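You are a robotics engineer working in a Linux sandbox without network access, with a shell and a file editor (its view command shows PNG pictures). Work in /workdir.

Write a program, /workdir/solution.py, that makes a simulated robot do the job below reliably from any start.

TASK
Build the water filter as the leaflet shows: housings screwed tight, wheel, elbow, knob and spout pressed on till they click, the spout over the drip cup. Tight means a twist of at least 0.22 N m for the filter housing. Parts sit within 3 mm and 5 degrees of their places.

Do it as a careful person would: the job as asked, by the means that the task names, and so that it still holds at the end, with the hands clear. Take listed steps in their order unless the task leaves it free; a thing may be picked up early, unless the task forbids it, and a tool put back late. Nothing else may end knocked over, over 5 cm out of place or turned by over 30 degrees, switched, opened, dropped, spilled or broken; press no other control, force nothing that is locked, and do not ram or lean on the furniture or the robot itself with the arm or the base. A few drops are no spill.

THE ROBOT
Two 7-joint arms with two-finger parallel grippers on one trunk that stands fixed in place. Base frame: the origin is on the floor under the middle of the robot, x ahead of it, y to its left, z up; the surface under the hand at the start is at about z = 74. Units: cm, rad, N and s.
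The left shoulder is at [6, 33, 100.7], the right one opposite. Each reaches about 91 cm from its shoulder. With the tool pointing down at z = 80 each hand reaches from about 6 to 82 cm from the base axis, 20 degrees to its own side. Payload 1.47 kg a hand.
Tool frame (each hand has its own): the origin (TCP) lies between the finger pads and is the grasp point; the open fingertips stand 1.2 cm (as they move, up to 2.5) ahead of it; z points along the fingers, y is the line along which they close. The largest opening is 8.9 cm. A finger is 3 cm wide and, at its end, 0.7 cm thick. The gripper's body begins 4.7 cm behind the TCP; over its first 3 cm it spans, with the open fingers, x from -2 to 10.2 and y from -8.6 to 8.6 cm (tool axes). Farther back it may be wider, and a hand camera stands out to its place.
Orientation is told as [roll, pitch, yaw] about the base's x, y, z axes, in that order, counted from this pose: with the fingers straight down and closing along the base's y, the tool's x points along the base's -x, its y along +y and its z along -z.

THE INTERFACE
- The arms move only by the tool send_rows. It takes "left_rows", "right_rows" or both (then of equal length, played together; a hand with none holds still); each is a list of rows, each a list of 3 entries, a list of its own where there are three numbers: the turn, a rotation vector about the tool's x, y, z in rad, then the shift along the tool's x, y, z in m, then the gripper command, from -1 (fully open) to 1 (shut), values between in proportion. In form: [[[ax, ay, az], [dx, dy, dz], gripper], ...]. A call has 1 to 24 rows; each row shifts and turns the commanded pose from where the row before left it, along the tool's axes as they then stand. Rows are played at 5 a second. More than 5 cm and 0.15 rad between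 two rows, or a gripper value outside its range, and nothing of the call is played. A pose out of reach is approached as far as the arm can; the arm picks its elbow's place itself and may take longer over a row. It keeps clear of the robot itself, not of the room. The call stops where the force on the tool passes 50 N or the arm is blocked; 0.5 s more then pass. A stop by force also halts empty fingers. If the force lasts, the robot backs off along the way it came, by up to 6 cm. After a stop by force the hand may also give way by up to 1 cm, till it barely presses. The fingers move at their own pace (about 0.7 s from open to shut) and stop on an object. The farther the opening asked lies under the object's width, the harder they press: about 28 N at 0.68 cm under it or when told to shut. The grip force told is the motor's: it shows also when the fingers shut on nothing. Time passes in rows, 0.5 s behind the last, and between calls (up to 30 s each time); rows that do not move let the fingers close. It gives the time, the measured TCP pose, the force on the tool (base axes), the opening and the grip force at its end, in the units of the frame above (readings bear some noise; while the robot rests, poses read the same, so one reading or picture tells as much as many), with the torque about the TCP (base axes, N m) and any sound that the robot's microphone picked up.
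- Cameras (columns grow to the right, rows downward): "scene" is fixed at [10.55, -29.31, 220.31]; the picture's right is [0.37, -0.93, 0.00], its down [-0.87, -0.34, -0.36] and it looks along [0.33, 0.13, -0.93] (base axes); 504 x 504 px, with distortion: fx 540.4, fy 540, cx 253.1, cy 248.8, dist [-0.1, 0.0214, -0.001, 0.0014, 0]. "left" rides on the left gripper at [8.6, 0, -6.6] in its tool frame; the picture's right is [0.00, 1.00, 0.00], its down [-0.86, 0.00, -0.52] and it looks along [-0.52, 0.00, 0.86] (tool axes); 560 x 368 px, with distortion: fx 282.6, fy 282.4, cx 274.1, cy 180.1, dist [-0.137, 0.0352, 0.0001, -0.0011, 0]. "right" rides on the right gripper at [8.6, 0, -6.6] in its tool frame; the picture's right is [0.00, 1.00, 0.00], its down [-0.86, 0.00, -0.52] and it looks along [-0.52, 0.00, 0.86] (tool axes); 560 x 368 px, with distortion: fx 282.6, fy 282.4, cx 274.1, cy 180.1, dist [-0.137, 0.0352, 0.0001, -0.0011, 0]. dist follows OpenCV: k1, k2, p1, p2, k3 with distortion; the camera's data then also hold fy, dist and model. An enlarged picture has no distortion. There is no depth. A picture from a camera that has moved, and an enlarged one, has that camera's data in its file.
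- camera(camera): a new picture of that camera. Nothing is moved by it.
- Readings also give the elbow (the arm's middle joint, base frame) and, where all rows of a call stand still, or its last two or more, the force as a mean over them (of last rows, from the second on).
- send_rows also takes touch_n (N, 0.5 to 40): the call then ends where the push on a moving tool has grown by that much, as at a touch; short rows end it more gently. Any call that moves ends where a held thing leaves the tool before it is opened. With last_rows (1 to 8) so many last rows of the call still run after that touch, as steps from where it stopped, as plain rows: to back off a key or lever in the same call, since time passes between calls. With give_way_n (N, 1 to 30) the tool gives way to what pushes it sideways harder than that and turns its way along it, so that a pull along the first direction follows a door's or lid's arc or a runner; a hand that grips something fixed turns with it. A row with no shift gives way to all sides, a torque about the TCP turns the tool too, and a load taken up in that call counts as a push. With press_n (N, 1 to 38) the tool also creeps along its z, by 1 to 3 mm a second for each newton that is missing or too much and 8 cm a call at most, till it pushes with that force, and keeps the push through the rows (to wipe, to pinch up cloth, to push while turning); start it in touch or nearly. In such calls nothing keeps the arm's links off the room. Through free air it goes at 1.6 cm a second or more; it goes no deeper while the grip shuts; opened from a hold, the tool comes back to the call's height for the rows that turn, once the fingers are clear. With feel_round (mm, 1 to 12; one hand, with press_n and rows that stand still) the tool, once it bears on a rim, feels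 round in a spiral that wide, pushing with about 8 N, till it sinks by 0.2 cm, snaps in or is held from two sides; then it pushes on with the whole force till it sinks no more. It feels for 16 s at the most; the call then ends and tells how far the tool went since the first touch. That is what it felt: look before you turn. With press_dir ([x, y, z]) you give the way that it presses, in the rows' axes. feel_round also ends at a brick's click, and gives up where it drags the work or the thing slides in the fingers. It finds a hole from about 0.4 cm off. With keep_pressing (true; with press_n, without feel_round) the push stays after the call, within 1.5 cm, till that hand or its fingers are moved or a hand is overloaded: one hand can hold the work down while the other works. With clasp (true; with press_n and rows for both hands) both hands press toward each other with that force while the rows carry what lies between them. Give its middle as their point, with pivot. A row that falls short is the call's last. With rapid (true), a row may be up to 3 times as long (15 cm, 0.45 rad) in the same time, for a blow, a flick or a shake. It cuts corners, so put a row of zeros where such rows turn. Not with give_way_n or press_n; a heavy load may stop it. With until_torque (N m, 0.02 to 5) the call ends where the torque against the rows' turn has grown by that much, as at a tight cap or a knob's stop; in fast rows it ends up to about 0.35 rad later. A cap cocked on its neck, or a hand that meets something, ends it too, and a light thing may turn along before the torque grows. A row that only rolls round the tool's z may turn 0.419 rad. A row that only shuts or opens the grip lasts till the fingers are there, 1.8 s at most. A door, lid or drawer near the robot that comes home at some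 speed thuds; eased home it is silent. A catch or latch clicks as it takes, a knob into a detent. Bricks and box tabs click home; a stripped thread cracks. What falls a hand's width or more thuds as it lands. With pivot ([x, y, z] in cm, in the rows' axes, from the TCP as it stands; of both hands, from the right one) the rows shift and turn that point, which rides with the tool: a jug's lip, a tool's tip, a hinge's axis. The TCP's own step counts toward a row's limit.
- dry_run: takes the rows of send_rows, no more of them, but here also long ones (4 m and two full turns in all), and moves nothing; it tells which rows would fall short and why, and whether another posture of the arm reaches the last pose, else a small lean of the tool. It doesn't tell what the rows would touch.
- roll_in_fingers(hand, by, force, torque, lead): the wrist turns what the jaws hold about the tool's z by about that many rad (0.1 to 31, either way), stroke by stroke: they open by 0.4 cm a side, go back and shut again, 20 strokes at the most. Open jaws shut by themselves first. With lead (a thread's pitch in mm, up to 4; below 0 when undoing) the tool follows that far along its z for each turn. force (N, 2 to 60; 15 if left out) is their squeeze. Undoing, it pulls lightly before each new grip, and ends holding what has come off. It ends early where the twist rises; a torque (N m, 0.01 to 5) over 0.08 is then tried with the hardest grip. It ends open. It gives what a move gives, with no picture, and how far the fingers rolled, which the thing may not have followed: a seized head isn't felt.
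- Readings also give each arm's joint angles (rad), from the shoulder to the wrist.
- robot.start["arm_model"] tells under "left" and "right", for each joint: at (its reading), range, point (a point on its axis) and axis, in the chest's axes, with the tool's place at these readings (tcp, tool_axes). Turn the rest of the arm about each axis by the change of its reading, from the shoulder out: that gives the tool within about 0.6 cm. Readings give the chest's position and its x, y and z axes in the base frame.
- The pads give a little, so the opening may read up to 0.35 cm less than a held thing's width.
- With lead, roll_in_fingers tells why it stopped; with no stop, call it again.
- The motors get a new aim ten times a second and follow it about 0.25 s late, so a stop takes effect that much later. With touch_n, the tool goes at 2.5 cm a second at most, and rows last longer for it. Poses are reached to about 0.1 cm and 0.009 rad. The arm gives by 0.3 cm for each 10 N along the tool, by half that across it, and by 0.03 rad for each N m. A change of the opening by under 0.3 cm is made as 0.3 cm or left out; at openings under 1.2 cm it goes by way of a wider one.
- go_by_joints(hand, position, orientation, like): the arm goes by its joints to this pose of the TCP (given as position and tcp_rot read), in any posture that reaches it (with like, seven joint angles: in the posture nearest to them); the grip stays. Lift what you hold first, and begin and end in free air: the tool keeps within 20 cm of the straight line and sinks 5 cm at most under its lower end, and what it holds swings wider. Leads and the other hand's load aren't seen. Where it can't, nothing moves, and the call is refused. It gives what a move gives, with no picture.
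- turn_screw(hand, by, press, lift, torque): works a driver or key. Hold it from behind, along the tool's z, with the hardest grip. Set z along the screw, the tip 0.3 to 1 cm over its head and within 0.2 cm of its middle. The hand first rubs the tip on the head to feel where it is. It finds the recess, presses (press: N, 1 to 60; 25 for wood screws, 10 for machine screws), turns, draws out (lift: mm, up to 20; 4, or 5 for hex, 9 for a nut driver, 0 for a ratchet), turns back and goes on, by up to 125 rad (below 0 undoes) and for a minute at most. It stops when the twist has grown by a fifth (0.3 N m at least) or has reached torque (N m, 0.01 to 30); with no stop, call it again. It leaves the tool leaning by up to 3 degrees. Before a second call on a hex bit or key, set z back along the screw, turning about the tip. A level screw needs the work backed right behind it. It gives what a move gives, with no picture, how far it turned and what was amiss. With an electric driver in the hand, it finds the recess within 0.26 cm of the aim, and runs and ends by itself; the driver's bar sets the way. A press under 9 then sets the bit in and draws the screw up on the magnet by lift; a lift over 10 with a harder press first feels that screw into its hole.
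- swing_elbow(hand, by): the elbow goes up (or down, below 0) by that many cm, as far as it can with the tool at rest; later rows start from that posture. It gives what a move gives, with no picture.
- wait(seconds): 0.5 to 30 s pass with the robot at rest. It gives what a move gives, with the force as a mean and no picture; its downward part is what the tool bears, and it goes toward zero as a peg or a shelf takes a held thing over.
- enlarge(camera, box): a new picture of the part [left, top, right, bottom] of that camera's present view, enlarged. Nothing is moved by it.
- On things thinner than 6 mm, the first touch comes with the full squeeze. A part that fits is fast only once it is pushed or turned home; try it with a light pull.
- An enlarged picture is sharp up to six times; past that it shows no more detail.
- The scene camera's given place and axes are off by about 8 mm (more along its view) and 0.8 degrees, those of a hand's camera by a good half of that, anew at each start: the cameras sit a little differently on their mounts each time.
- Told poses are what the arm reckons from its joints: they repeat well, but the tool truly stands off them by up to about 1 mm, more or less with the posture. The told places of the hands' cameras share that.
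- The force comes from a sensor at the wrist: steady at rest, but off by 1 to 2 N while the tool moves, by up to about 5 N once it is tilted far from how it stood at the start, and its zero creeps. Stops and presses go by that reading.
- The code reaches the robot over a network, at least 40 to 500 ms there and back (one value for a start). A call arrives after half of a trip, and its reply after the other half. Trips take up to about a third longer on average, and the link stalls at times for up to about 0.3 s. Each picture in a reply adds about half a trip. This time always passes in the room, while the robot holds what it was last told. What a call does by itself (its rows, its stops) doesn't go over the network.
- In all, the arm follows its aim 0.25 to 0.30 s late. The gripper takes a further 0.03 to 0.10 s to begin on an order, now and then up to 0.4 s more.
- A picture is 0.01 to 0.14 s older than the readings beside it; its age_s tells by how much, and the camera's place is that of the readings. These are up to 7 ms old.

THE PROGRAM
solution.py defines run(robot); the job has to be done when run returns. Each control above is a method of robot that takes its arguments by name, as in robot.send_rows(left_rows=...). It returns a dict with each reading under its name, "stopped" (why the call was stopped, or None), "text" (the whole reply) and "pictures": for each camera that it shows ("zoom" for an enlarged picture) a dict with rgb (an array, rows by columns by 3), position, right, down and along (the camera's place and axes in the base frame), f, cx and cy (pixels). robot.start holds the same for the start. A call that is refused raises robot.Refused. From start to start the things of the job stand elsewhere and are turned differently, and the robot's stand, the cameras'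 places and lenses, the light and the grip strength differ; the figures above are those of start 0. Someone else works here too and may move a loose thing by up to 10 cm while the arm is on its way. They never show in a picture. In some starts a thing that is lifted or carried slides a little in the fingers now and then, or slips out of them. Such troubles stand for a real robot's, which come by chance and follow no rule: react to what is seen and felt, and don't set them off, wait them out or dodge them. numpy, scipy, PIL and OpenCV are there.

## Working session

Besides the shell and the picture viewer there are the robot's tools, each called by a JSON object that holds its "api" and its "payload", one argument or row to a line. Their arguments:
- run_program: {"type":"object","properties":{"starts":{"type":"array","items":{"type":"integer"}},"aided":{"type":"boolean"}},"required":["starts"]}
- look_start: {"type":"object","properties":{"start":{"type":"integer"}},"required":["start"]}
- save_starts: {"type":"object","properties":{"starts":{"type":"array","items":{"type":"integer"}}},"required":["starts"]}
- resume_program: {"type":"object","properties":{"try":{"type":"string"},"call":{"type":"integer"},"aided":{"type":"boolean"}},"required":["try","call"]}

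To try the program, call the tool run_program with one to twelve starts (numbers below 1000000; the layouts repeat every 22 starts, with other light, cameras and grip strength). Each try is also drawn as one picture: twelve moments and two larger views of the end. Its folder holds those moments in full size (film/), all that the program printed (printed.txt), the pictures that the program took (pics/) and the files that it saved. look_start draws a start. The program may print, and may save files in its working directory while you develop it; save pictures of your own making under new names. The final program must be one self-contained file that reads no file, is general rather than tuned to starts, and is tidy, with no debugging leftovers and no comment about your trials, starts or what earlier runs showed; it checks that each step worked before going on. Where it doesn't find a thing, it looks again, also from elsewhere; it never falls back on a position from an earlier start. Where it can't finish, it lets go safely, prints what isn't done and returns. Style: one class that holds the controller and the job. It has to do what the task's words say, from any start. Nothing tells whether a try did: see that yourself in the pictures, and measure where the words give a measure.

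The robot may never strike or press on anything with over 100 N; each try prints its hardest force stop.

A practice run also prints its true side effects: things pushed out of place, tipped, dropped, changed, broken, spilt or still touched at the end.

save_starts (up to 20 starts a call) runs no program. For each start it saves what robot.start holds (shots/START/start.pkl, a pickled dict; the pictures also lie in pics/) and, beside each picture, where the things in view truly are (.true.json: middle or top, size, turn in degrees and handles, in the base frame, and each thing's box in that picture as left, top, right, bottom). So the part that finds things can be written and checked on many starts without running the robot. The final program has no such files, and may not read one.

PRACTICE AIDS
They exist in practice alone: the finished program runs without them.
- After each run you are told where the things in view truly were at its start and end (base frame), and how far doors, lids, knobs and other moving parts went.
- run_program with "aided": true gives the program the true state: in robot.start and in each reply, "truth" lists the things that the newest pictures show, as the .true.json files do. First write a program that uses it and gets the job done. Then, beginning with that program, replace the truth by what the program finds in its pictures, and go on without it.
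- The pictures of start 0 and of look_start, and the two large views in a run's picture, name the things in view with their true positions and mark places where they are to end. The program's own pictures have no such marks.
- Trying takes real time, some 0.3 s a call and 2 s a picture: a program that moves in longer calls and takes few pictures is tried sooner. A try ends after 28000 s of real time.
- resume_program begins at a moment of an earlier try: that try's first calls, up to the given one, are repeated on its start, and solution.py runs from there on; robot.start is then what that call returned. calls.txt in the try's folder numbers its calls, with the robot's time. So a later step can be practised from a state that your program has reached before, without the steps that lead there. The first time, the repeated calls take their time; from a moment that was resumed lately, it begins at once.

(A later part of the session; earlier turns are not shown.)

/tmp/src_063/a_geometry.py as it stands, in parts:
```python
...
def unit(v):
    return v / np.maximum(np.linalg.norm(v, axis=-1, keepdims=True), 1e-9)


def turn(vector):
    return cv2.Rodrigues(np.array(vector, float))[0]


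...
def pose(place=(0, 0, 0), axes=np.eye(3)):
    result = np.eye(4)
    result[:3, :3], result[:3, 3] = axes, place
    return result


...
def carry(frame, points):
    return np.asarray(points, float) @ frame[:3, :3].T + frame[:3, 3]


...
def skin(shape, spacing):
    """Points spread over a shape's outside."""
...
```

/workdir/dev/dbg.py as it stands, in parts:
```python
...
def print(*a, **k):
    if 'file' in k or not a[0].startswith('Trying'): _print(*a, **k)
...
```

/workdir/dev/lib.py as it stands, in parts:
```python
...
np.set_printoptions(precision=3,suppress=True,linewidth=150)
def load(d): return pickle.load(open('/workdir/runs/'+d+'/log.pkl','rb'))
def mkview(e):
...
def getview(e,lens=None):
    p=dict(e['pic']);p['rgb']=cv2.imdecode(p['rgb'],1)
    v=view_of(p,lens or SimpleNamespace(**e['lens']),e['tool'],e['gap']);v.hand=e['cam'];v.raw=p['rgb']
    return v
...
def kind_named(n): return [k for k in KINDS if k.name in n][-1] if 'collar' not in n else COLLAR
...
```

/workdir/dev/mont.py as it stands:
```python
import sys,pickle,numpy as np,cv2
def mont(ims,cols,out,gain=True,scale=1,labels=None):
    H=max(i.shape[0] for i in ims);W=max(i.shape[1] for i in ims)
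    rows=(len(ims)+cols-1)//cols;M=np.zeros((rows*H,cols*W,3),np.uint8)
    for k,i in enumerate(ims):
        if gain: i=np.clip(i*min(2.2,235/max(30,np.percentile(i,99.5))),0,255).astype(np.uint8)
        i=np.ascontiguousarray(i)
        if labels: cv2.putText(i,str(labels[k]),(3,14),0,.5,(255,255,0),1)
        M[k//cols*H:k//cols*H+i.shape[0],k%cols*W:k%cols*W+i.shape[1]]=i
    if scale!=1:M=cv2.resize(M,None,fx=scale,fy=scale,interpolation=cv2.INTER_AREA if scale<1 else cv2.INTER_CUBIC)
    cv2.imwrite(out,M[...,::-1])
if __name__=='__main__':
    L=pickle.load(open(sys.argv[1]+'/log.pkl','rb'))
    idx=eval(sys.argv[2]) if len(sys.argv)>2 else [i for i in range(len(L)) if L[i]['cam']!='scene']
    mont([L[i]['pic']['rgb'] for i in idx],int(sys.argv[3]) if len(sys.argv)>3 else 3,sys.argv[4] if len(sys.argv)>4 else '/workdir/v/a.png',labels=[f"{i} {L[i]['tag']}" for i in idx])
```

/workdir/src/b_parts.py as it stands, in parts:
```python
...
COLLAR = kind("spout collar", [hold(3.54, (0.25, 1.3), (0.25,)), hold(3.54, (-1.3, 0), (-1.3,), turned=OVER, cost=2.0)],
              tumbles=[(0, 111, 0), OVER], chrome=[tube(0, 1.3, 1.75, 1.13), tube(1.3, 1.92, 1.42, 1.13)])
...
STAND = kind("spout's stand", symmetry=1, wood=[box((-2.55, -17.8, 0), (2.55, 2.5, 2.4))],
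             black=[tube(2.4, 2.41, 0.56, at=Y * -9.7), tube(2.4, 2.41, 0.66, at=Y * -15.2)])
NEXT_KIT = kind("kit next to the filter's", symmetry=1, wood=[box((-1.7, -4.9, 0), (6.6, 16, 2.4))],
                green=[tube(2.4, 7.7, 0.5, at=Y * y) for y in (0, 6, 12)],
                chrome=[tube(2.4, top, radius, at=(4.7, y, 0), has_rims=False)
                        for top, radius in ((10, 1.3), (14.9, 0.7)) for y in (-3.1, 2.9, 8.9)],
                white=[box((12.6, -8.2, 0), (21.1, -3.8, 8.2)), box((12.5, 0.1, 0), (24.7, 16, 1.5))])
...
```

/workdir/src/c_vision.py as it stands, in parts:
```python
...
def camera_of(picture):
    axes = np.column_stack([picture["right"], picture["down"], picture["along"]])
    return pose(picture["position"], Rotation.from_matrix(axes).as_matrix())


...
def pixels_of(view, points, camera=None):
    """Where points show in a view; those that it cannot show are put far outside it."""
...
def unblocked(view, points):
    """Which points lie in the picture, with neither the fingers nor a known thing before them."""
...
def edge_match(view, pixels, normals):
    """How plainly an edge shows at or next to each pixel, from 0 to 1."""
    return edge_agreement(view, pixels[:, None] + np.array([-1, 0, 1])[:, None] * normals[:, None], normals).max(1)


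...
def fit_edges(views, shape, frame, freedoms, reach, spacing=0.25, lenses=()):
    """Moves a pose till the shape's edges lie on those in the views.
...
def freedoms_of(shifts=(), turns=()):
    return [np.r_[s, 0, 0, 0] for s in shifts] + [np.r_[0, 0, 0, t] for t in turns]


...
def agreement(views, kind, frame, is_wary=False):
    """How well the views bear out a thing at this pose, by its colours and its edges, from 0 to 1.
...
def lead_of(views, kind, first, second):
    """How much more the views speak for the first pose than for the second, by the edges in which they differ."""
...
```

View /workdir/v/a.png

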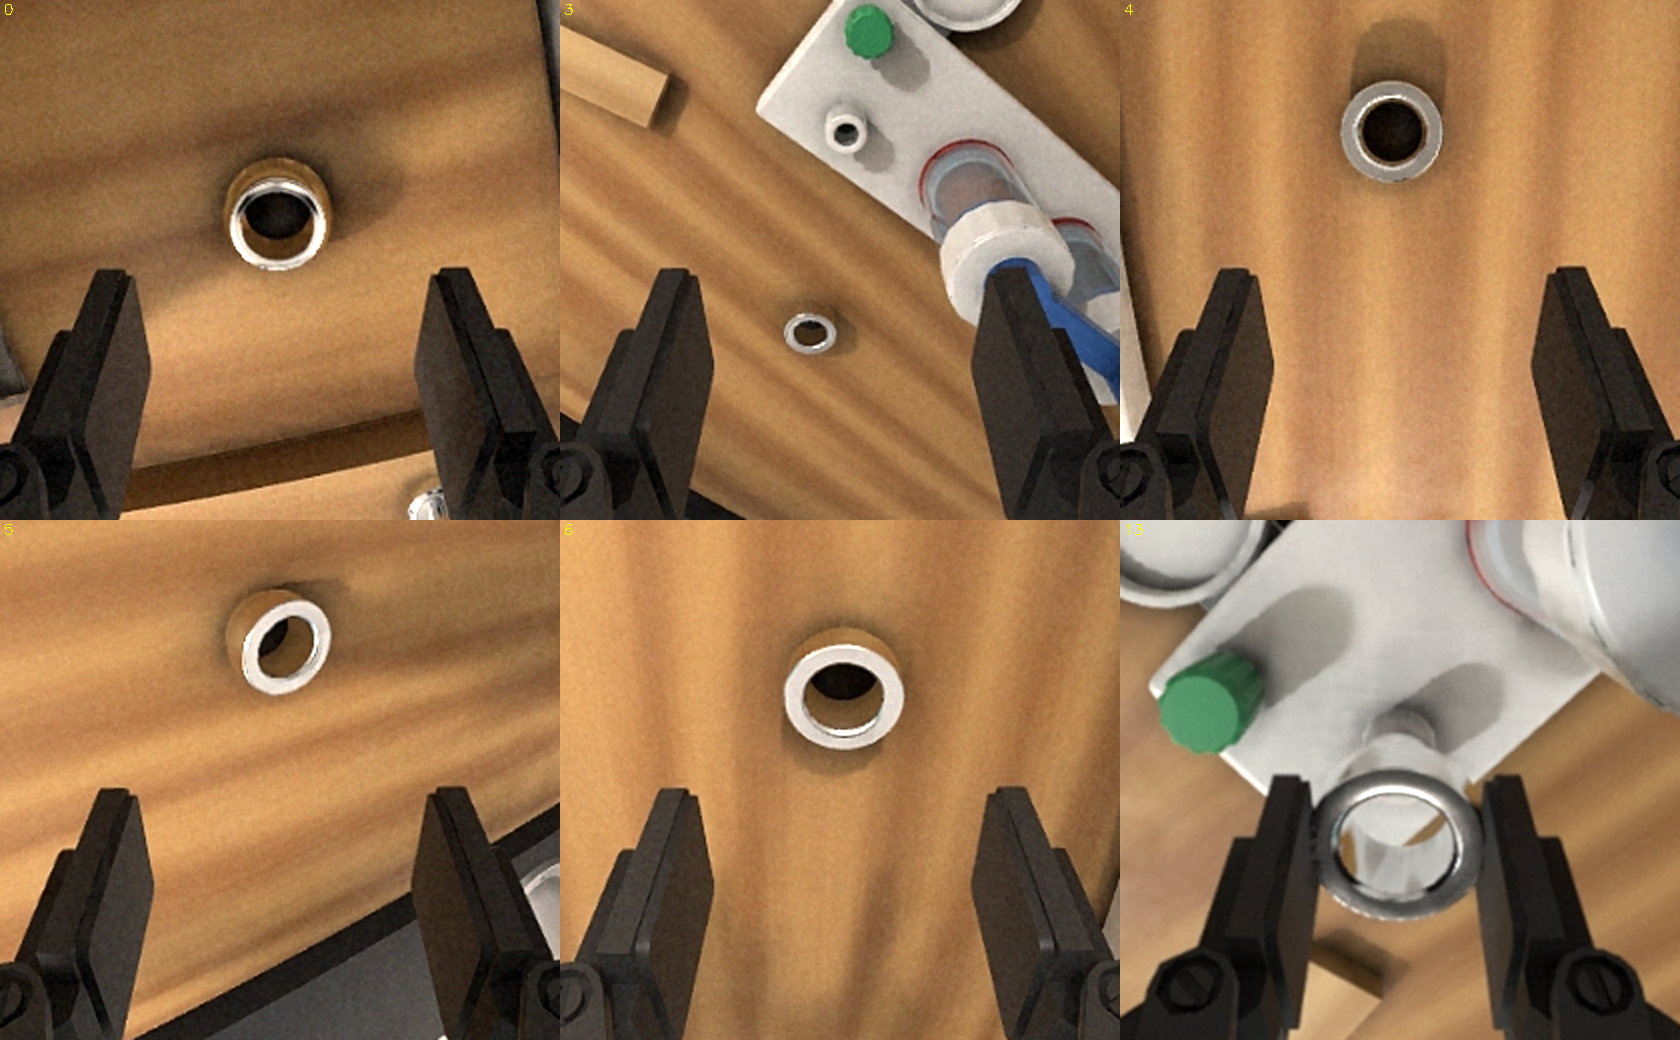

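```bash
cd /workdir; sed -n 480,603p src/c_vision.py
```

```text
    along = tangents[..., :2] - tangents[..., 2:] * points[:, :count, :2] / points[:, :count, 2:]
    x, y = along[..., 0], along[..., 1]
    edges = (straight[:, :count] * (y * y - x * x) - slanted[:, :count] * 2 * x * y) / (x * x + y * y + 1e-6)
    colours = np.take_along_axis(colours_at(view, pixels[:, count:]), tints[nearest][..., None], -1)[..., 0]
    return (((edges - 0.1 * fresh[:, :count]) * shown[:, :count]).mean(1)
            + 0.4 * (((colours / 110).clip(0, 1) - 0.6) * shown[:, count:]).mean(1))


def jostled(frames, middle, shift, angle, random):
    """The poses after random shifts, and turns about their middles, of about that size."""
    turned = frames.copy()
    turned[:, :3, :3] = Rotation.from_rotvec(random.normal(size=(len(frames), 3)) * angle).as_matrix() @ frames[:, :3, :3]
    turned[:, :3, 3] += (frames - turned)[:, :3, :3] @ middle + random.normal(size=(len(frames), 3)) * shift
    return turned


def is_sunk(kind, frame, blockers):
    """Whether a thing at this pose would reach into the table or into one of the placed shapes."""
    points = carry(frame, kind.shape.skin[:300])
    depths = [-distance_to(shape, carry(inverse(at), points)) for shape, at in blockers if shape is not STAND.shape]
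    return np.mean(np.max([TABLE - points[:, 2], *depths], 0) > 0.35) > 0.035


def dots_on(view, grid):
    """How many dark dots the view shows on the face of a drip grid at this pose."""
    face = np.insert(np.moveaxis(np.mgrid[-1.7:1.7:0.08, -1.7:1.7:0.08], 0, -1), 2, 2.5, -1)
    grey = sample(view.rgb, pixels_of(view, carry(grid, face))).mean(-1)
    return cv2.connectedComponents(np.uint8(grey < 0.75 * np.median(grey)))[0] - 1


def lead_of(views, kind, first, second):
    """How much more the views speak for the first pose than for the second, by the edges in which they differ."""
    lead = 1.5 * (first - second)[2, 2]
    for view in views:
        edges = [visible_edges(view, kind.shape, frame, 0.2)[1:] for frame in (first, second)]
        least = 0.4 * view.focal[0] / np.linalg.norm((view.told - first)[:3, 3])
        apart = np.linalg.norm(edges[0][0][:, None] - edges[1][0], axis=-1) > least
        for sign, frame, (pixels, normals), own in zip((1, -1), (first, second), edges, (apart.all(1), apart.all(0))):
            if kind is GRID and angle_between((view.told - frame)[:3, 3], frame[:3, 2]) < 1:
                lead += sign * 2 * (dots_on(view, frame) - 8)
            if own.any():
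                lead += sign * (edge_match(view, pixels[own], normals[own]) - LIKELY).sum()
    return lead - 1000 * (int(is_sunk(kind, first, views[0].blockers)) - is_sunk(kind, second, views[0].blockers))


def laid_flat(kind, frame, leeway):
    """The pose at rest on the table or a holder that this one is near to, within a leeway of height; or None."""
    levels = [(nudged(twin, np.r_[0, 0, 0, np.cross(twin[:3, :3] @ rest[2, :3], Z)], carry(frame, kind.middle)), rest)
              for rest, twin in product(kind.rests + kind.tumbles + kind.raised, frame @ kind.twins)
              if twin[2, :3] @ rest[2, :3] > 0.985]
    rise, level = min(((TABLE + rest[2, 3] - level[2, 3], level) for level, rest in levels),
                      key=lambda pair: abs(pair[0]), default=(np.inf, None))
    return shifted(level, Z * rise) if abs(rise) < leeway else None


def best_fit(views, kind, frames):
    """The pose that the views bear out best, fitted freely from each of these; and how well."""
    def merit(frame):
        is_flat = laid_flat(kind, frame, 0.4) is not None
        return agreement(views, kind, frame, True) + 0.05 * is_flat - is_sunk(kind, frame, views[0].blockers)

    freedoms = freedoms_of(0.3 * np.eye(3), 0.1 * np.eye(3))
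    twins = max((fit_edges(views, kind.shape, frame, freedoms, 0.3, 0.15)[0] for frame in frames), key=merit) @ kind.twins
    frame = twins[twins[:, 2, 2].round(3).argmax()]
    return frame, agreement(views, kind, frame, True)


def fallen_poses(kind, heights, point, reach, leaning, random):
    """Random poses round a point in which a thing would rest on these heights, lying flat or leaning."""
    count, rests = 100000, np.array(kind.rests + kind.tumbles + [np.eye(4)] * 2 * leaning)
    frames = turns_of(72)[random.integers(72, size=count)] @ rests[random.integers(len(rests), size=count)]
    frames = jostled(frames, kind.middle, 0, leaning * random.choice([0.15, 0.35, 0.7], (count, 1)), random)
    away = unit(random.normal(size=(count, 3)) * (1, 1, 0)) * reach * random.random((count, 1)) ** 0.7
    frames[:, :3, 3] = point + away - frames[:, :3, :3] @ kind.middle
    points = spread(frames, kind.shape.skin[:50])
    frames[:, 2, 3] += np.sort(heights[cells_of(points)] - points[..., 2], 1)[np.arange(count), -random.choice([1, 1, 3, 6], count)]
    return frames


def best_coloured(views, kind, frames, random):
    """The fifth of these poses at which the views have the thing's colours most."""
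    points, likeness = spread(frames, kind.shape.skin[:5]).reshape(-1, 500, 3), 0
    for view in views:
        colours = colours_at(view, pixels_of(view, points)).reshape(len(frames), 5, -1)
        likeness += colours[:, range(5), kind.shape.tints[:5]].clip(0, 90).sum(1)
    return frames[np.argsort(-(likeness * random.uniform(0.6, 1, len(frames))))[:len(frames) // 5]]


NARROWING = ((1000, 0.4, 3.0), (500, 0.3, 2.5), (250, 0.25, 2.0), (120, 0.2, 1.5), (80, 0.15, 1.0), (50, 0.1, 0.7), (40, 0.07, 0.7))


def find_fallen(views, kind, heights, point, reach, hints=()):
    """The likeliest pose near a point of a thing that may lie anyhow, on anything."""
    random, starts = np.random.default_rng(0), list(hints)
    outlines, novelties = outlines_of(kind, random), [novelty_of(view) for view in views]
    size = np.linalg.norm(kind.shape.skin[:200] - kind.middle, axis=1).mean()

    def scores_of(frames, blur):
        fields = [np.dstack([cv2.GaussianBlur(edges, (0, 0), blur) * (1 + blur / 5), depth, fresh]) for edges, depth, fresh in novelties]
        scores = np.concatenate([sum(evidence(view, field, outlines, some) for view, field in zip(views, fields))
                                 for some in np.array_split(frames, len(frames) // 2000 + 1)])
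        return scores + (spread(frames, kind.shape.skin[:60])[..., 2].min(1) - TABLE + 0.2).clip(None, 0)

    for leaning in (0, 1):
        frames = best_coloured(views, kind, fallen_poses(kind, heights, point, reach, leaning, random), random)
        scores = scores_of(frames, 3.0)
        for keep, step, blur in NARROWING:
            frames = frames[np.argsort(-scores)[:keep]]
            shift, angle = step * np.array([1, 1, leaning]), step / size * np.array([leaning, leaning, 1])
            tries = np.array([frames, *(jostled(frames, kind.middle, shift, angle, random) for _ in range(4000 // keep + 6))])
            scores = scores_of(tries.reshape(-1, 4, 4), blur).reshape(-1, keep)
            frames, scores = tries[scores.argmax(0), range(keep)], scores.max(0)
        for frame in frames[np.argsort(-scores)]:
            if len(starts) < len(hints) + 3 + 4 * leaning and all(np.abs(frame - other)[:, 2:].max() > 0.4 for other in starts):
                starts.append(frame)
    best = best_fit(views, kind, starts)
    flipped = best_fit(views, kind, [best[0] @ pose(Z * (2 * kind.middle[2] + rise), turn(Y * np.pi)) for rise in (-0.7, 0, 0.7)])
    frame, score = flipped if flipped[1] > best[1] - 0.1 and lead_of(views, kind, flipped[0], best[0]) > 0 else best
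    flat = laid_flat(kind, frame, 1.0)
    if flat is not None:
        flat, flat_score = settled(views, kind, [flat], 0.75)
        if flat_score > 0.85 * score:
            return thing_at(kind, flat, max(score, flat_score))
    return thing_at(kind, frame, score, flat=False)
```

```bash
cd /workdir/dev; cat > t36.py <<'E'
from lib import *
def rimtest(view,frame):
    out=[]
    a=np.linspace(0,2*np.pi,48,endpoint=False);ring=np.c_[np.cos(a),np.sin(a),0*a]
    for r in (1.13,1.3,1.42,1.55,1.75):
        p=carry(frame,ring*r+Z*1.92);px=pixels_of(view,p);n=unit(pixels_of(view,carry(frame,ring*(r+.01)+Z*1.92))-px)
        ok=unblocked(view,p)
        out.append(edge_match(view,px[ok],n[ok]).mean() if ok.sum()>5 else np.nan)
    return np.array(out)
FL=pose(Z*1.92,turn(Y*np.pi))
for d in sorted(glob.glob('/workdir/runs/06[36]_*')):
    P=pickle.load(open(d+'/log.pkl','rb'))['pics']
    for i,e in enumerate(P):
        if e['tool'] is None or not e['truth']:continue
        t=[t for t in e['truth'] if 'collar' in t['name']]
        if not t:continue
        t=t[0]
        if np.linalg.norm(np.array(e['pic']['position'])-t['centre'])>21 or 10<t['tilt']<170:continue
        v=getview(e);v.blockers=[(STAND.shape if 'stand' in n else NEXT_KIT.shape if 'next' in n else kind_named(n).shape,f) for n,f in e['things'] if 'collar' not in n and 'base' not in n]
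        f0=pose(np.array(t['centre'])-Z*.96)
        if unblocked(v,carry(f0,COLLAR.shape.skin[:50])).mean()<.6:continue
        fr=freedoms_of([.2*X,.2*Y,.05*Z])
        up=fit_edges([v],COLLAR.shape,f0,fr,.3,.12)[0];dn=fit_edges([v],COLLAR.shape,f0@FL,fr,.3,.12)[0]
        print(d[-12:],i,'tilt',t['tilt'],'z %.1f'%t['centre'][2],'up %.2f dn %.2f'%(agreement([v],COLLAR,up),agreement([v],COLLAR,dn)),'lead %.1f'%lead_of([v],COLLAR,up,dn),rimtest(v,up).round(2),rimtest(v,dn@FL).round(2))
E
python t36.py
```

```text
063_start116 49 tilt 0 z 75.0 up 0.87 dn 0.65 lead 5.1 [0.96 0.91 0.88 0.92 0.76] [0.96 0.92 0.9  0.89 0.76]
063_start116 126 tilt 0 z 75.0 up 0.73 dn 0.69 lead 3.0 [0.89 0.84 0.76 0.81 0.59] [0.91 0.78 0.76 0.82 0.77]
063_start116 127 tilt 0 z 82.5 up 0.48 dn 0.36 lead 6.1 [0.56 0.59 0.54 0.41 0.11] [0.56 0.58 0.55 0.41 0.12]
063_start116 128 tilt 0 z 80.2 up 0.53 dn 0.38 lead 11.3 [0.48 0.63 0.52 0.44 0.04] [0.47 0.62 0.57 0.42 0.09]
063_start116 129 tilt 0 z 77.8 up 0.62 dn 0.51 lead 19.0 [0.65 0.67 0.56 0.48 0.55] [0.5  0.42 0.4  0.35 0.39]
063_start116 148 tilt 0 z 77.8 up 0.77 dn 0.71 lead 2.6 [0.66 0.72 0.77 0.72 0.86] [0.77 0.69 0.68 0.79 0.68]
063_start117 19 tilt 0 z 75.0 up 0.74 dn 0.41 lead 1.1 [0.98 0.93 0.82 0.83 0.74] [0.98 0.93 0.84 0.83 0.7 ]
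063_start117 81 tilt 0 z 75.0 up 0.70 dn 0.52 lead 7.7 [0.84 0.81 0.78 0.77 0.45] [0.88 0.67 0.82 0.85 0.46]
063_start117 103 tilt 0 z 75.0 up 0.76 dn 0.60 lead 3.0 [0.96 0.91 0.85 0.88 0.61] [0.95 0.92 0.85 0.88 0.5 ]
063_start117 104 tilt 0 z 82.5 up 0.54 dn 0.51 lead 3.0 [0.74 0.77 0.71 0.55 0.05] [0.69 0.55 0.47 0.4  0.36]
063_start117 105 tilt 1 z 80.1 up 0.57 dn 0.36 lead 9.6 [0.72 0.77 0.72 0.5  0.07] [0.73 0.75 0.76 0.49 0.11]
063_start117 106 tilt 0 z 77.8 up 0.69 dn 0.59 lead 6.4 [0.66 0.72 0.77 0.78 0.55] [0.65 0.69 0.69 0.71 0.52]
063_start117 118 tilt 0 z 77.8 up 0.81 dn 0.81 lead 3.4 [0.74 0.74 0.76 0.73 0.83] [0.92 0.62 0.67 0.75 0.73]
063_start118 108 tilt 0 z 75.0 up 0.84 dn 0.58 lead 3.0 [0.92 0.86 0.95 0.96 0.78] [0.89 0.92 0.94 0.92 0.92]
063_start118 109 tilt 0 z 82.4 up 0.59 dn 0.50 lead 3.2 [0.55 0.54 0.51 0.38 0.29] [0.87 0.78 0.67 0.68 0.29]
063_start118 110 tilt 0 z 80.1 up 0.64 dn 0.73 lead 3.0 [0.79 0.78 0.68 0.64 0.32] [0.57 0.66 0.68 0.6  0.82]
063_start118 111 tilt 0 z 77.8 up 0.76 dn 0.72 lead 3.0 [0.92 0.71 0.63 0.66 0.58] [0.88 0.73 0.66 0.67 0.62]
063_start118 124 tilt 0 z 77.8 up 0.68 dn 0.65 lead 6.3 [0.74 0.75 0.77 0.65 0.72] [0.89 0.76 0.65 0.67 0.6 ]
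063_start118 156 tilt 0 z 77.8 up 0.71 dn 0.68 lead 4.3 [0.82 0.63 0.61 0.6  0.59] [0.83 0.64 0.61 0.61 0.62]
063_start118 170 tilt 0 z 77.8 up 0.74 dn 0.67 lead 3.0 [0.79 0.79 0.78 0.65 0.58] [0.82 0.79 0.77 0.66 0.59]
063_start119 103 tilt 0 z 75.0 up 0.86 dn 0.52 lead 3.0 [0.9  0.84 0.9  0.94 0.49] [0.89 0.88 0.92 0.87 0.77]
063_start119 104 tilt 0 z 82.6 up 0.54 dn 0.56 lead 3.5 [0.88 0.8  0.68 0.67 0.14] [0.56 0.62 0.51 0.39 0.79]
063_start119 105 tilt 0 z 80.1 up 0.60 dn 0.71 lead 3.0 [0.8  0.84 0.72 0.71 0.04] [0.58 0.51 0.53 0.52 0.8 ]
063_start119 106 tilt 0 z 77.8 up 0.76 dn 0.68 lead 3.0 [0.84 0.81 0.85 0.87 0.65] [0.83 0.8  0.85 0.84 0.65]
063_start119 124 tilt 0 z 77.8 up 0.45 dn 0.47 lead 3.0 [0.39 0.35 0.3  0.35 0.51] [0.39 0.34 0.3  0.35 0.5 ]
063_start119 125 tilt 0 z 77.8 up 0.66 dn 0.60 lead 3.3 [0.65 0.68 0.74 0.71 0.63] [0.64 0.76 0.73 0.69 0.62]
063_start119 126 tilt 0 z 77.8 up 0.79 dn 0.66 lead 7.8 [0.89 0.84 0.79 0.7  0.69] [0.79 0.78 0.77 0.7  0.56]
063_start119 127 tilt 0 z 77.8 up 0.57 dn 0.48 lead 6.7 [0.56 0.54 0.53 0.5  0.55] [0.5  0.55 0.55 0.54 0.46]
063_start119 128 tilt 0 z 77.8 up 0.58 dn 0.48 lead 9.6 [0.56 0.67 0.78 0.74 0.71] [0.53 0.65 0.76 0.72 0.59]
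063_start120 117 tilt 0 z 75.0 up 0.60 dn 0.55 lead 7.8 [0.89 0.73 0.75 0.76 0.56] [0.76 0.69 0.74 0.83 0.72]
063_start120 121 tilt 0 z 75.0 up 0.78 dn 0.57 lead 3.0 [0.95 0.85 0.87 0.89 0.75] [0.85 0.82 0.88 0.88 0.8 ]
063_start120 122 tilt 0 z 82.4 up 0.56 dn 0.63 lead 3.6 [0.7  0.82 0.71 0.48 0.28] [0.48 0.45 0.57 0.49 0.65]
063_start120 123 tilt 1 z 80.1 up 0.53 dn 0.58 lead 3.0 [0.59 0.72 0.62 0.47 0.2 ] [0.57 0.45 0.45 0.45 0.6 ]
063_start120 124 tilt 0 z 77.8 up 0.67 dn 0.50 lead 5.8 [0.64 0.67 0.71 0.72 0.49] [0.83 0.56 0.62 0.64 0.43]
063_start120 131 tilt 0 z 77.8 up 0.56 dn 0.61 lead 4.7 [0.49 0.55 0.58 0.53 0.44] [0.49 0.55 0.57 0.49 0.44]
063_start120 139 tilt 0 z 77.8 up 0.40 dn 0.40 lead 13.2 [0.38 0.31 0.32 0.41 0.36] [0.4  0.35 0.33 0.3  0.42]
063_start120 140 tilt 0 z 77.8 up 0.58 dn 0.56 lead 10.0 [0.5  0.62 0.71 0.76 0.67] [0.62 0.55 0.7  0.68 0.63]
063_start121 97 tilt 0 z 75.0 up 0.89 dn 0.58 lead 3.0 [0.95 0.87 0.92 0.95 0.76] [0.88 0.9  0.94 0.89 0.91]
063_start121 98 tilt 0 z 82.5 up 0.55 dn 0.55 lead 2.9 [0.9  0.84 0.67 0.66 0.19] [0.57 0.5  0.5  0.51 0.78]
063_start121 99 tilt 1 z 79.9 up 0.59 dn 0.63 lead 3.1 [0.84 0.77 0.65 0.6  0.12] [0.59 0.57 0.47 0.53 0.65]
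063_start121 100 tilt 0 z 77.8 up 0.80 dn 0.67 lead 3.0 [0.93 0.75 0.81 0.8  0.43] [0.85 0.83 0.8  0.69 0.74]
063_start122 107 tilt 0 z 75.0 up 0.80 dn 0.52 lead 3.0 [0.96 0.7  0.83 0.94 0.57] [0.88 0.86 0.9  0.84 0.71]
063_start122 111 tilt 0 z 75.0 up 0.70 dn 0.59 lead 3.0 [0.86 0.8  0.83 0.83 0.63] [0.76 0.76 0.76 0.91 0.83]
063_start122 112 tilt 0 z 82.5 up 0.46 dn 0.49 lead 0.9 [0.42 0.57 0.54 0.48 0.26] [0.43 0.58 0.53 0.47 0.23]
063_start122 113 tilt 0 z 80.2 up 0.45 dn 0.44 lead 6.6 [0.37 0.61 0.49 0.44 0.18] [0.34 0.62 0.48 0.46 0.17]
063_start122 114 tilt 0 z 77.8 up 0.65 dn 0.49 lead 11.4 [0.77 0.65 0.71 0.74 0.6 ] [0.73 0.75 0.64 0.68 0.62]
063_start122 125 tilt 0 z 77.8 up 0.61 dn 0.45 lead 3.0 [0.47 0.58 0.69 0.78 0.68] [0.47 0.57 0.69 0.77 0.71]
063_start123 80 tilt 0 z 75.0 up 0.75 dn 0.59 lead 2.2 [0.94 0.88 0.81 0.82 0.5 ] [0.94 0.89 0.8  0.81 0.58]
063_start123 89 tilt 0 z 75.0 up 0.74 dn 0.55 lead 4.5 [0.8  0.63 0.77 0.78 0.38] [0.72 0.71 0.7  0.72 0.62]
063_start123 90 tilt 0 z 75.0 up 0.71 dn 0.56 lead 5.0 [0.89 0.8  0.83 0.83 0.61] [0.89 0.8  0.82 0.83 0.62]
063_start123 103 tilt 0 z 75.0 up 0.85 dn 0.57 lead 3.0 [0.91 0.86 0.89 0.95 0.68] [0.91 0.89 0.93 0.92 0.81]
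063_start123 104 tilt 0 z 82.5 up 0.62 dn 0.65 lead 3.0 [0.81 0.87 0.73 0.69 0.21] [0.61 0.63 0.53 0.42 0.79]
063_start123 105 tilt 0 z 80.0 up 0.63 dn 0.77 lead 4.6 [0.77 0.85 0.75 0.66 0.19] [0.54 0.51 0.5  0.54 0.83]
063_start123 106 tilt 0 z 77.8 up 0.80 dn 0.74 lead 3.0 [0.86 0.81 0.87 0.88 0.69] [0.86 0.81 0.86 0.86 0.71]
063_start123 119 tilt 0 z 77.8 up 0.66 dn 0.56 lead 3.0 [0.56 0.71 0.73 0.68 0.83] [0.56 0.7  0.67 0.7  0.87]
063_start123 120 tilt 0 z 77.8 up 0.82 dn 0.80 lead 3.0 [0.77 0.85 0.74 0.75 0.91] [0.72 0.8  0.71 0.79 0.93]
063_start124 98 tilt 0 z 75.0 up 0.70 dn 0.52 lead 3.0 [0.91 0.91 0.86 0.82 0.6 ] [0.91 0.9  0.84 0.82 0.63]
063_start124 115 tilt 0 z 75.0 up 0.78 dn 0.48 lead 3.0 [0.94 0.88 0.86 0.93 0.6 ] [0.83 0.91 0.9  0.88 0.76]
063_start124 116 tilt 0 z 82.5 up 0.53 dn 0.52 lead 3.3 [0.71 0.79 0.77 0.53 0.1 ] [0.6  0.47 0.47 0.45 0.48]
063_start124 117 tilt 1 z 80.0 up 0.52 dn 0.56 lead 3.0 [0.66 0.81 0.7  0.51 0.08] [0.53 0.37 0.37 0.45 0.57]
063_start124 118 tilt 0 z 77.8 up 0.72 dn 0.61 lead 3.0 [0.7  0.68 0.78 0.8  0.6 ] [0.7  0.66 0.77 0.8  0.57]
063_start124 132 tilt 0 z 77.8 up 0.00 dn 0.00 lead 3.0 [0.21 0.1  0.05 0.12 0.14] [0.18 0.09 0.05 0.13 0.15]
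063_start125 101 tilt 0 z 75.0 up 0.86 dn 0.56 lead 3.0 [0.97 0.93 0.86 0.94 0.85] [0.81 0.9  0.94 0.94 0.81]
063_start125 105 tilt 0 z 75.0 up 0.93 dn 0.61 lead 3.0 [0.96 0.89 0.94 0.97 0.82] [0.91 0.93 0.97 0.95 0.91]
063_start125 106 tilt 0 z 82.5 up 0.60 dn 0.57 lead 3.7 [0.86 0.81 0.71 0.66 0.12] [0.52 0.6  0.53 0.39 0.81]
063_start125 107 tilt 1 z 80.1 up 0.61 dn 0.72 lead 3.7 [0.83 0.81 0.79 0.68 0.1 ] [0.56 0.55 0.55 0.48 0.79]
063_start125 108 tilt 0 z 77.8 up 0.79 dn 0.68 lead 3.0 [0.85 0.78 0.82 0.86 0.65] [0.66 0.81 0.8  0.83 0.9 ]
063_start125 122 tilt 0 z 77.8 up 0.80 dn 0.79 lead 3.0 [0.78 0.72 0.76 0.74 0.89] [0.77 0.77 0.73 0.79 0.91]
066_start121 0 tilt 0 z 75.0 up 0.81 dn 0.56 lead 3.0 [0.93 0.87 0.92 0.95 0.64] [0.89 0.91 0.95 0.89 0.82]
066_start121 4 tilt 180 z 75.0 up 0.90 dn 0.96 lead 3.0 [0.99 0.92 0.65 0.58 0.91] [0.99 0.93 0.67 0.5  0.9 ]
066_start121 5 tilt 180 z 75.0 up 0.78 dn 0.76 lead 3.0 [0.41 0.68 0.76 0.78 0.75] [0.9  0.88 0.73 0.71 0.91]
066_start121 6 tilt 180 z 75.0 up 0.76 dn 0.88 lead 3.0 [0.43 0.73 0.79 0.8  0.68] [0.93 0.9  0.66 0.44 0.96]
066_start121 13 tilt 176 z 82.2 up 0.57 dn 0.54 lead 3.4 [0.48 0.71 0.66 0.78 0.63] [0.75 0.82 0.74 0.78 0.83]
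066_start121 14 tilt 177 z 79.9 up 0.71 dn 0.71 lead 3.2 [0.47 0.7  0.8  0.76 0.65] [0.74 0.87 0.82 0.75 0.82]
066_start121 15 tilt 180 z 77.8 up 0.84 dn 0.82 lead 3.0 [0.92 0.85 0.76 0.81 0.84] [0.92 0.87 0.81 0.69 0.88]
066_start121 22 tilt 180 z 77.8 up 0.58 dn 0.68 lead 6.2 [0.68 0.66 0.62 0.55 0.51] [0.77 0.71 0.5  0.44 0.6 ]
066_start121 37 tilt 180 z 77.8 up 0.58 dn 0.51 lead 3.9 [0.7  0.66 0.6  0.45 0.35] [0.72 0.7  0.52 0.33 0.45]
066_start121 43 tilt 180 z 77.8 up 0.75 dn 0.62 lead 6.8 [0.82 0.91 0.8  0.59 0.51] [0.93 0.81 0.78 0.67 0.7 ]
066_start121 45 tilt 180 z 77.8 up 0.75 dn 0.64 lead 7.0 [0.84 0.9  0.79 0.58 0.51] [0.92 0.8  0.8  0.67 0.69]
066_start121 56 tilt 180 z 77.8 up 0.74 dn 0.65 lead 3.0 [0.86 0.86 0.75 0.64 0.48] [0.9  0.83 0.71 0.6  0.65]
066_start121 77 tilt 180 z 77.8 up 0.59 dn 0.57 lead 5.4 [0.79 0.75 0.63 0.63 0.33] [0.77 0.66 0.26 0.27 0.59]
066_start121 79 tilt 180 z 77.8 up 0.57 dn 0.66 lead -2.8 [0.86 0.46 0.39 0.42 0.41] [0.82 0.72 0.26 0.16 0.62]
066_start121 83 tilt 180 z 77.8 up 0.54 dn 0.54 lead 2.2 [0.74 0.57 0.51 0.41 0.29] [0.77 0.63 0.34 0.19 0.57]
```

```bash
cd /workdir/dev; cat > t37.py <<'E'
from lib import *
ims=[]
for d,i in (('063_start116',127),('063_start117',104),('063_start118',110),('063_start119',105),('063_start122',112),('063_start123',105),('063_start125',107),('066_start121',13),
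  ('063_start116',126),('063_start117',103),('063_start118',108),('063_start119',103),('063_start122',111),('063_start123',103),('066_start121',4),('066_start121',6)):
    e=pickle.load(open('/workdir/runs/'+d+'/log.pkl','rb'))['pics'][i];v=getview(e)
    t=[t for t in e['truth'] if 'collar' in t['name']][0];c=pixels_of(v,np.array([t['centre']]))[0]
    s=282/np.linalg.norm(np.array(e['pic']['position'])-t['centre']);n=int(5.5*s)
    ims.append(cv2.resize(cv2.getRectSubPix(v.raw,(n,n),tuple(map(float,c))),(300,300),interpolation=cv2.INTER_CUBIC))
mont(ims,4,'/workdir/v/a.png',labels=list(range(16)))
E
python t37.py; cat ../src/e_robot.py
```

```text
# ---------------------------------------------------------------- the robot and its job

class Failure(Exception):
    """A step did not work; suspect is a thing that may not be as it was thought to be."""

    def __init__(self, text, suspect=None):
        super().__init__(text)
        self.suspect = suspect


class Refusal(Failure):
    """The robot would not do a call."""


class FilterBuilder:
    def __init__(self, robot):
        self.robot, self.state = robot, robot.start
        self.arms = {hand: arm_of(robot.start, hand) for hand in HANDS}
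        self.openings = dict.fromkeys(HANDS, WIDEST)
        self.lenses = {hand: lens_of(robot.start["pictures"][hand], self.tool(hand)) for hand in HANDS}
        self.things, self.filled, self.fast, self.perches, self.misses, self.brought = [], [], [], [], [], []
        self.base = self.room = self.load = self.last_reached = None
        self.hand = HANDS[0]
        self.ring_wipes = self.spout_swings = self.spout_aims = 0
        self.ground = np.full(FLOOR_SIZE, 200, np.float32)
        (x0, x1), (y0, y1) = cells_of(np.array([[-30, -48], [78, 50]]))
        self.ground[x0:x1, y0:y1] = TABLE + 16

    # ------------------------------------------------------------ moving

    def call(self, control, **arguments):
        """Uses a control; tells why it stopped, if it did."""
        try:
            self.state = {**self.state, **getattr(self.robot, control)(**arguments)}
        except self.robot.Refused as refusal:
            raise Refusal(f"{control} was refused ({refusal})") from refusal
        for sound in re.findall(r"\w+", " ".join(re.findall(r"heard:(.*)", self.state["text"]))):
            self.hear(sound)
        return self.state["stopped"]

    def hear(self, sound):
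        """Keeps track of the parts that click home, and of those that pop off again."""
        if sound in ("snap", "click"):
            self.fast += [seat for seat in self.open_seats()[:1] if seat.clicks and not among(seat, self.fast)]
        elif sound == "pop" and self.fast and self.fast[-1].clicks and (self.load is None or self.load.kind is self.fast[-1].kind):
            loosened = self.fast.pop()
            self.set_filled([seat for seat in self.filled if seat is not loosened])

    def tool(self, hand):
        axes = Rotation.from_euler("xyz", self.state[f"{hand}_tcp_rot"]).as_matrix() @ FINGERS_DOWN
        return pose(self.state[f"{hand}_position"], axes)

    def joints(self, hand):
        return np.array(self.state[f"{hand}_joint angles"])

    def gap(self, hand):
        return self.state[f"{hand}_finger_gap"]

    def downward(self, hand):
        """The way down, in the tool's axes."""
        return (-self.tool(hand)[2, :3]).tolist()

    def others(self, *left_out):
        return [thing for thing in self.things if not among(thing, left_out)]

    def relief(self, *left_out):
        return relief_of(self.ground, self.others(self.load, *left_out))

    def send(self, hand, steps, **options):
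        """Plays turns and shifts in the tool's axes; tells why they stopped, if they did."""
        grip = float(np.clip(1 - 2 * self.openings[hand] / WIDEST, -1, 1))
        rows = [[[float(a) for a in twist], [float(d) / 100 for d in shift], grip] for twist, shift in steps]
        for first in range(0, len(rows), 24):
            if self.call("send_rows", **{f"{hand}_rows": rows[first:first + 24]}, **options):
                break
        return self.state["stopped"]

    def pass_through(self, hand, tools, **options):
        """Moves the tool through a close row of poses, the first of which it has."""
        steps = [inverse(first) @ second for first, second in zip(tools, tools[1:])]
        return self.send(hand, [(turn_vector(step[:3, :3]), step[:3, 3]) for step in steps], **options)

    def glide(self, hand, goal, step=2.5, **options):
        """Moves the tool on a straight line."""
        tool = self.tool(hand)
        twist, shift = turn_vector(goal[:3, :3] @ tool[:3, :3].T), (goal - tool)[:3, 3]
        shares = np.linspace(0, 1, int(max(np.linalg.norm(shift) / step, np.linalg.norm(twist) / 0.12)) + 2)
        return self.pass_through(hand, [nudged(tool, share * np.r_[shift, twist], tool[:3, 3]) for share in shares], **options)

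    def set_opening(self, hand, opening):
        self.openings[hand] = np.clip(opening, 0, WIDEST)
        self.send(hand, [STILL])

    def travel(self, hand, joints, tool=None):
        """Takes the arm to a posture, clear of all that is known to be in the way."""
        for other in HANDS:
            if other != hand and np.abs(parked(self.joints(other)) - self.joints(other))[:6].max() > 0.1:
                self.follow(other, parked(self.joints(other)), None)
        self.follow(hand, joints, tool)

    def follow(self, hand, goal, tool):
        arm, carried = self.arms[hand], hand_points(self.gap(hand))[::2]
        self.hand = hand
        is_loaded = self.load is not None and self.load.hand == hand
        if is_loaded:
            carried = np.vstack([carried, carry(self.load.in_hand, self.load.kind.shape.skin[:300])])
        cost, route = best_route(arm, self.relief(), self.joints(hand), goal, carried, is_loaded)
        self.note("route" if cost < 400 + 400 * is_loaded else "ROUTE", hand, round(cost))
        stops = [stop for a, b in zip(route, route[1:]) if effort(a, b) > 0
                 for stop in np.linspace(a, b, int(np.abs(b - a)[:6].max() / 1.3) + 2)[1:]]
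        for stop in stops:
            self.go_to(hand, stop, tool if tool is not None and stop is stops[-1] else tools_at(arm, stop)[0])

    def go_to(self, hand, joints, tool, splits=2):
        """Takes the arm straight to a posture by its joints; where that is refused, in halves, and at last by rows."""
        arm, start = self.arms[hand], self.joints(hand)
        angles = Rotation.from_matrix(tool[:3, :3] @ FINGERS_DOWN).as_euler("xyz")
        try:
            self.call("go_by_joints", hand=hand, position=tool[:3, 3].tolist(), orientation=angles.tolist(), like=joints.tolist())
        except Refusal:
            self.note("by rows", splits, start, joints, tool[:3, 3], angles)
            if splits:
                self.go_to(hand, (start + joints) / 2, tools_at(arm, (start + joints) / 2)[0], splits - 1)
                self.go_to(hand, joints, tool, splits - 1)
            else:
                postures = np.linspace(start, joints, int(max(np.abs(joints - start).sum() / 0.12, effort(start, joints) / 1.5)) + 2)
                self.pass_through(hand, [self.tool(hand), *tools_at(arm, postures[1:])])
        if self.state["stopped"] or np.linalg.norm((self.tool(hand) - tool)[:3, 3]) > 2:
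            raise Failure(f"the {hand} arm was stopped on its way")

    # ------------------------------------------------------------ looking

    def picture(self, hand):
        """A new view from a hand's camera."""
        self.call("camera", camera=hand)
        if self.load is not None:
            self.load.frame = self.tool(self.load.hand) @ self.load.in_hand
        return view_of(self.state["pictures"][hand], self.lenses[hand], self.tool(hand), self.gap(hand))

    def look_at(self, point, distance, hands=HANDS, earlier=()):
        """A view of the point: from overhead where that can be, and unlike the earlier ones."""
        ways = [Z] + [turn(Z * around) @ turn(Y * lean) @ Z for lean in (0.35, 0.7) for around in EIGHTHS]
        cameras = np.array([pose(point + distance * way, axes_along(-way, turn(Z * roll) @ Y) @ turn(-0.1 * X))
                            for way in ways for roll in EIGHTHS])
        relief, options = self.relief(), []
        sight = point + (cameras[:, None, :3, 3] - point) * np.linspace(0.2, 1, 25)[:, None]
        costs = 4 * (1 + cameras[:, 2, 2]) + crowding(self.relief()[..., :1] * (len(self.things) > 0), sight, [6.0])
        for view in earlier:
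            costs += 4 * (1 - np.linalg.norm(cameras[:, :3, 3] - view.told[:3, 3], axis=1) / (0.6 * distance)).clip(0)
            costs += 1.5 * (cameras[:, :3, 0] @ view.told[:3, 0]).clip(0)
        for hand in hands:
            arm, tools = self.arms[hand], cameras @ inverse(self.lenses[hand].told)
            total = costs + 2 * (1 + tools[:, 2, 2]) + BLOCKED * ((arm.side * tools[:, 1, 3] < -CROSSING) | (tools[:, 0, 3] < 25))
            total += crowding(relief, spread(tools, hand_points(self.gap(hand))[::3]), (0, 0, BLOCKED, 5), 3.0)
            live = np.flatnonzero(total < BLOCKED)
            if len(live):
                joints, strain = postures_for(arm, relief, tools[live])
                total = total[live] + strain + effort(self.joints(hand), joints) / 80
                options.append((total.min(), hand, joints[total.argmin()], tools[live[total.argmin()]]))
        cost, hand, joints, tool = min(options, key=lambda option: option[0], default=(BLOCKED,) * 4)
        if cost >= BLOCKED and distance < 50:
            return self.look_at(point, distance + 6, hands, earlier)
        if cost >= BLOCKED:
            raise Failure(f"no view of {np.round(point[:2])}")
        self.travel(hand, joints, tool)
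        return self.picture(hand)
```

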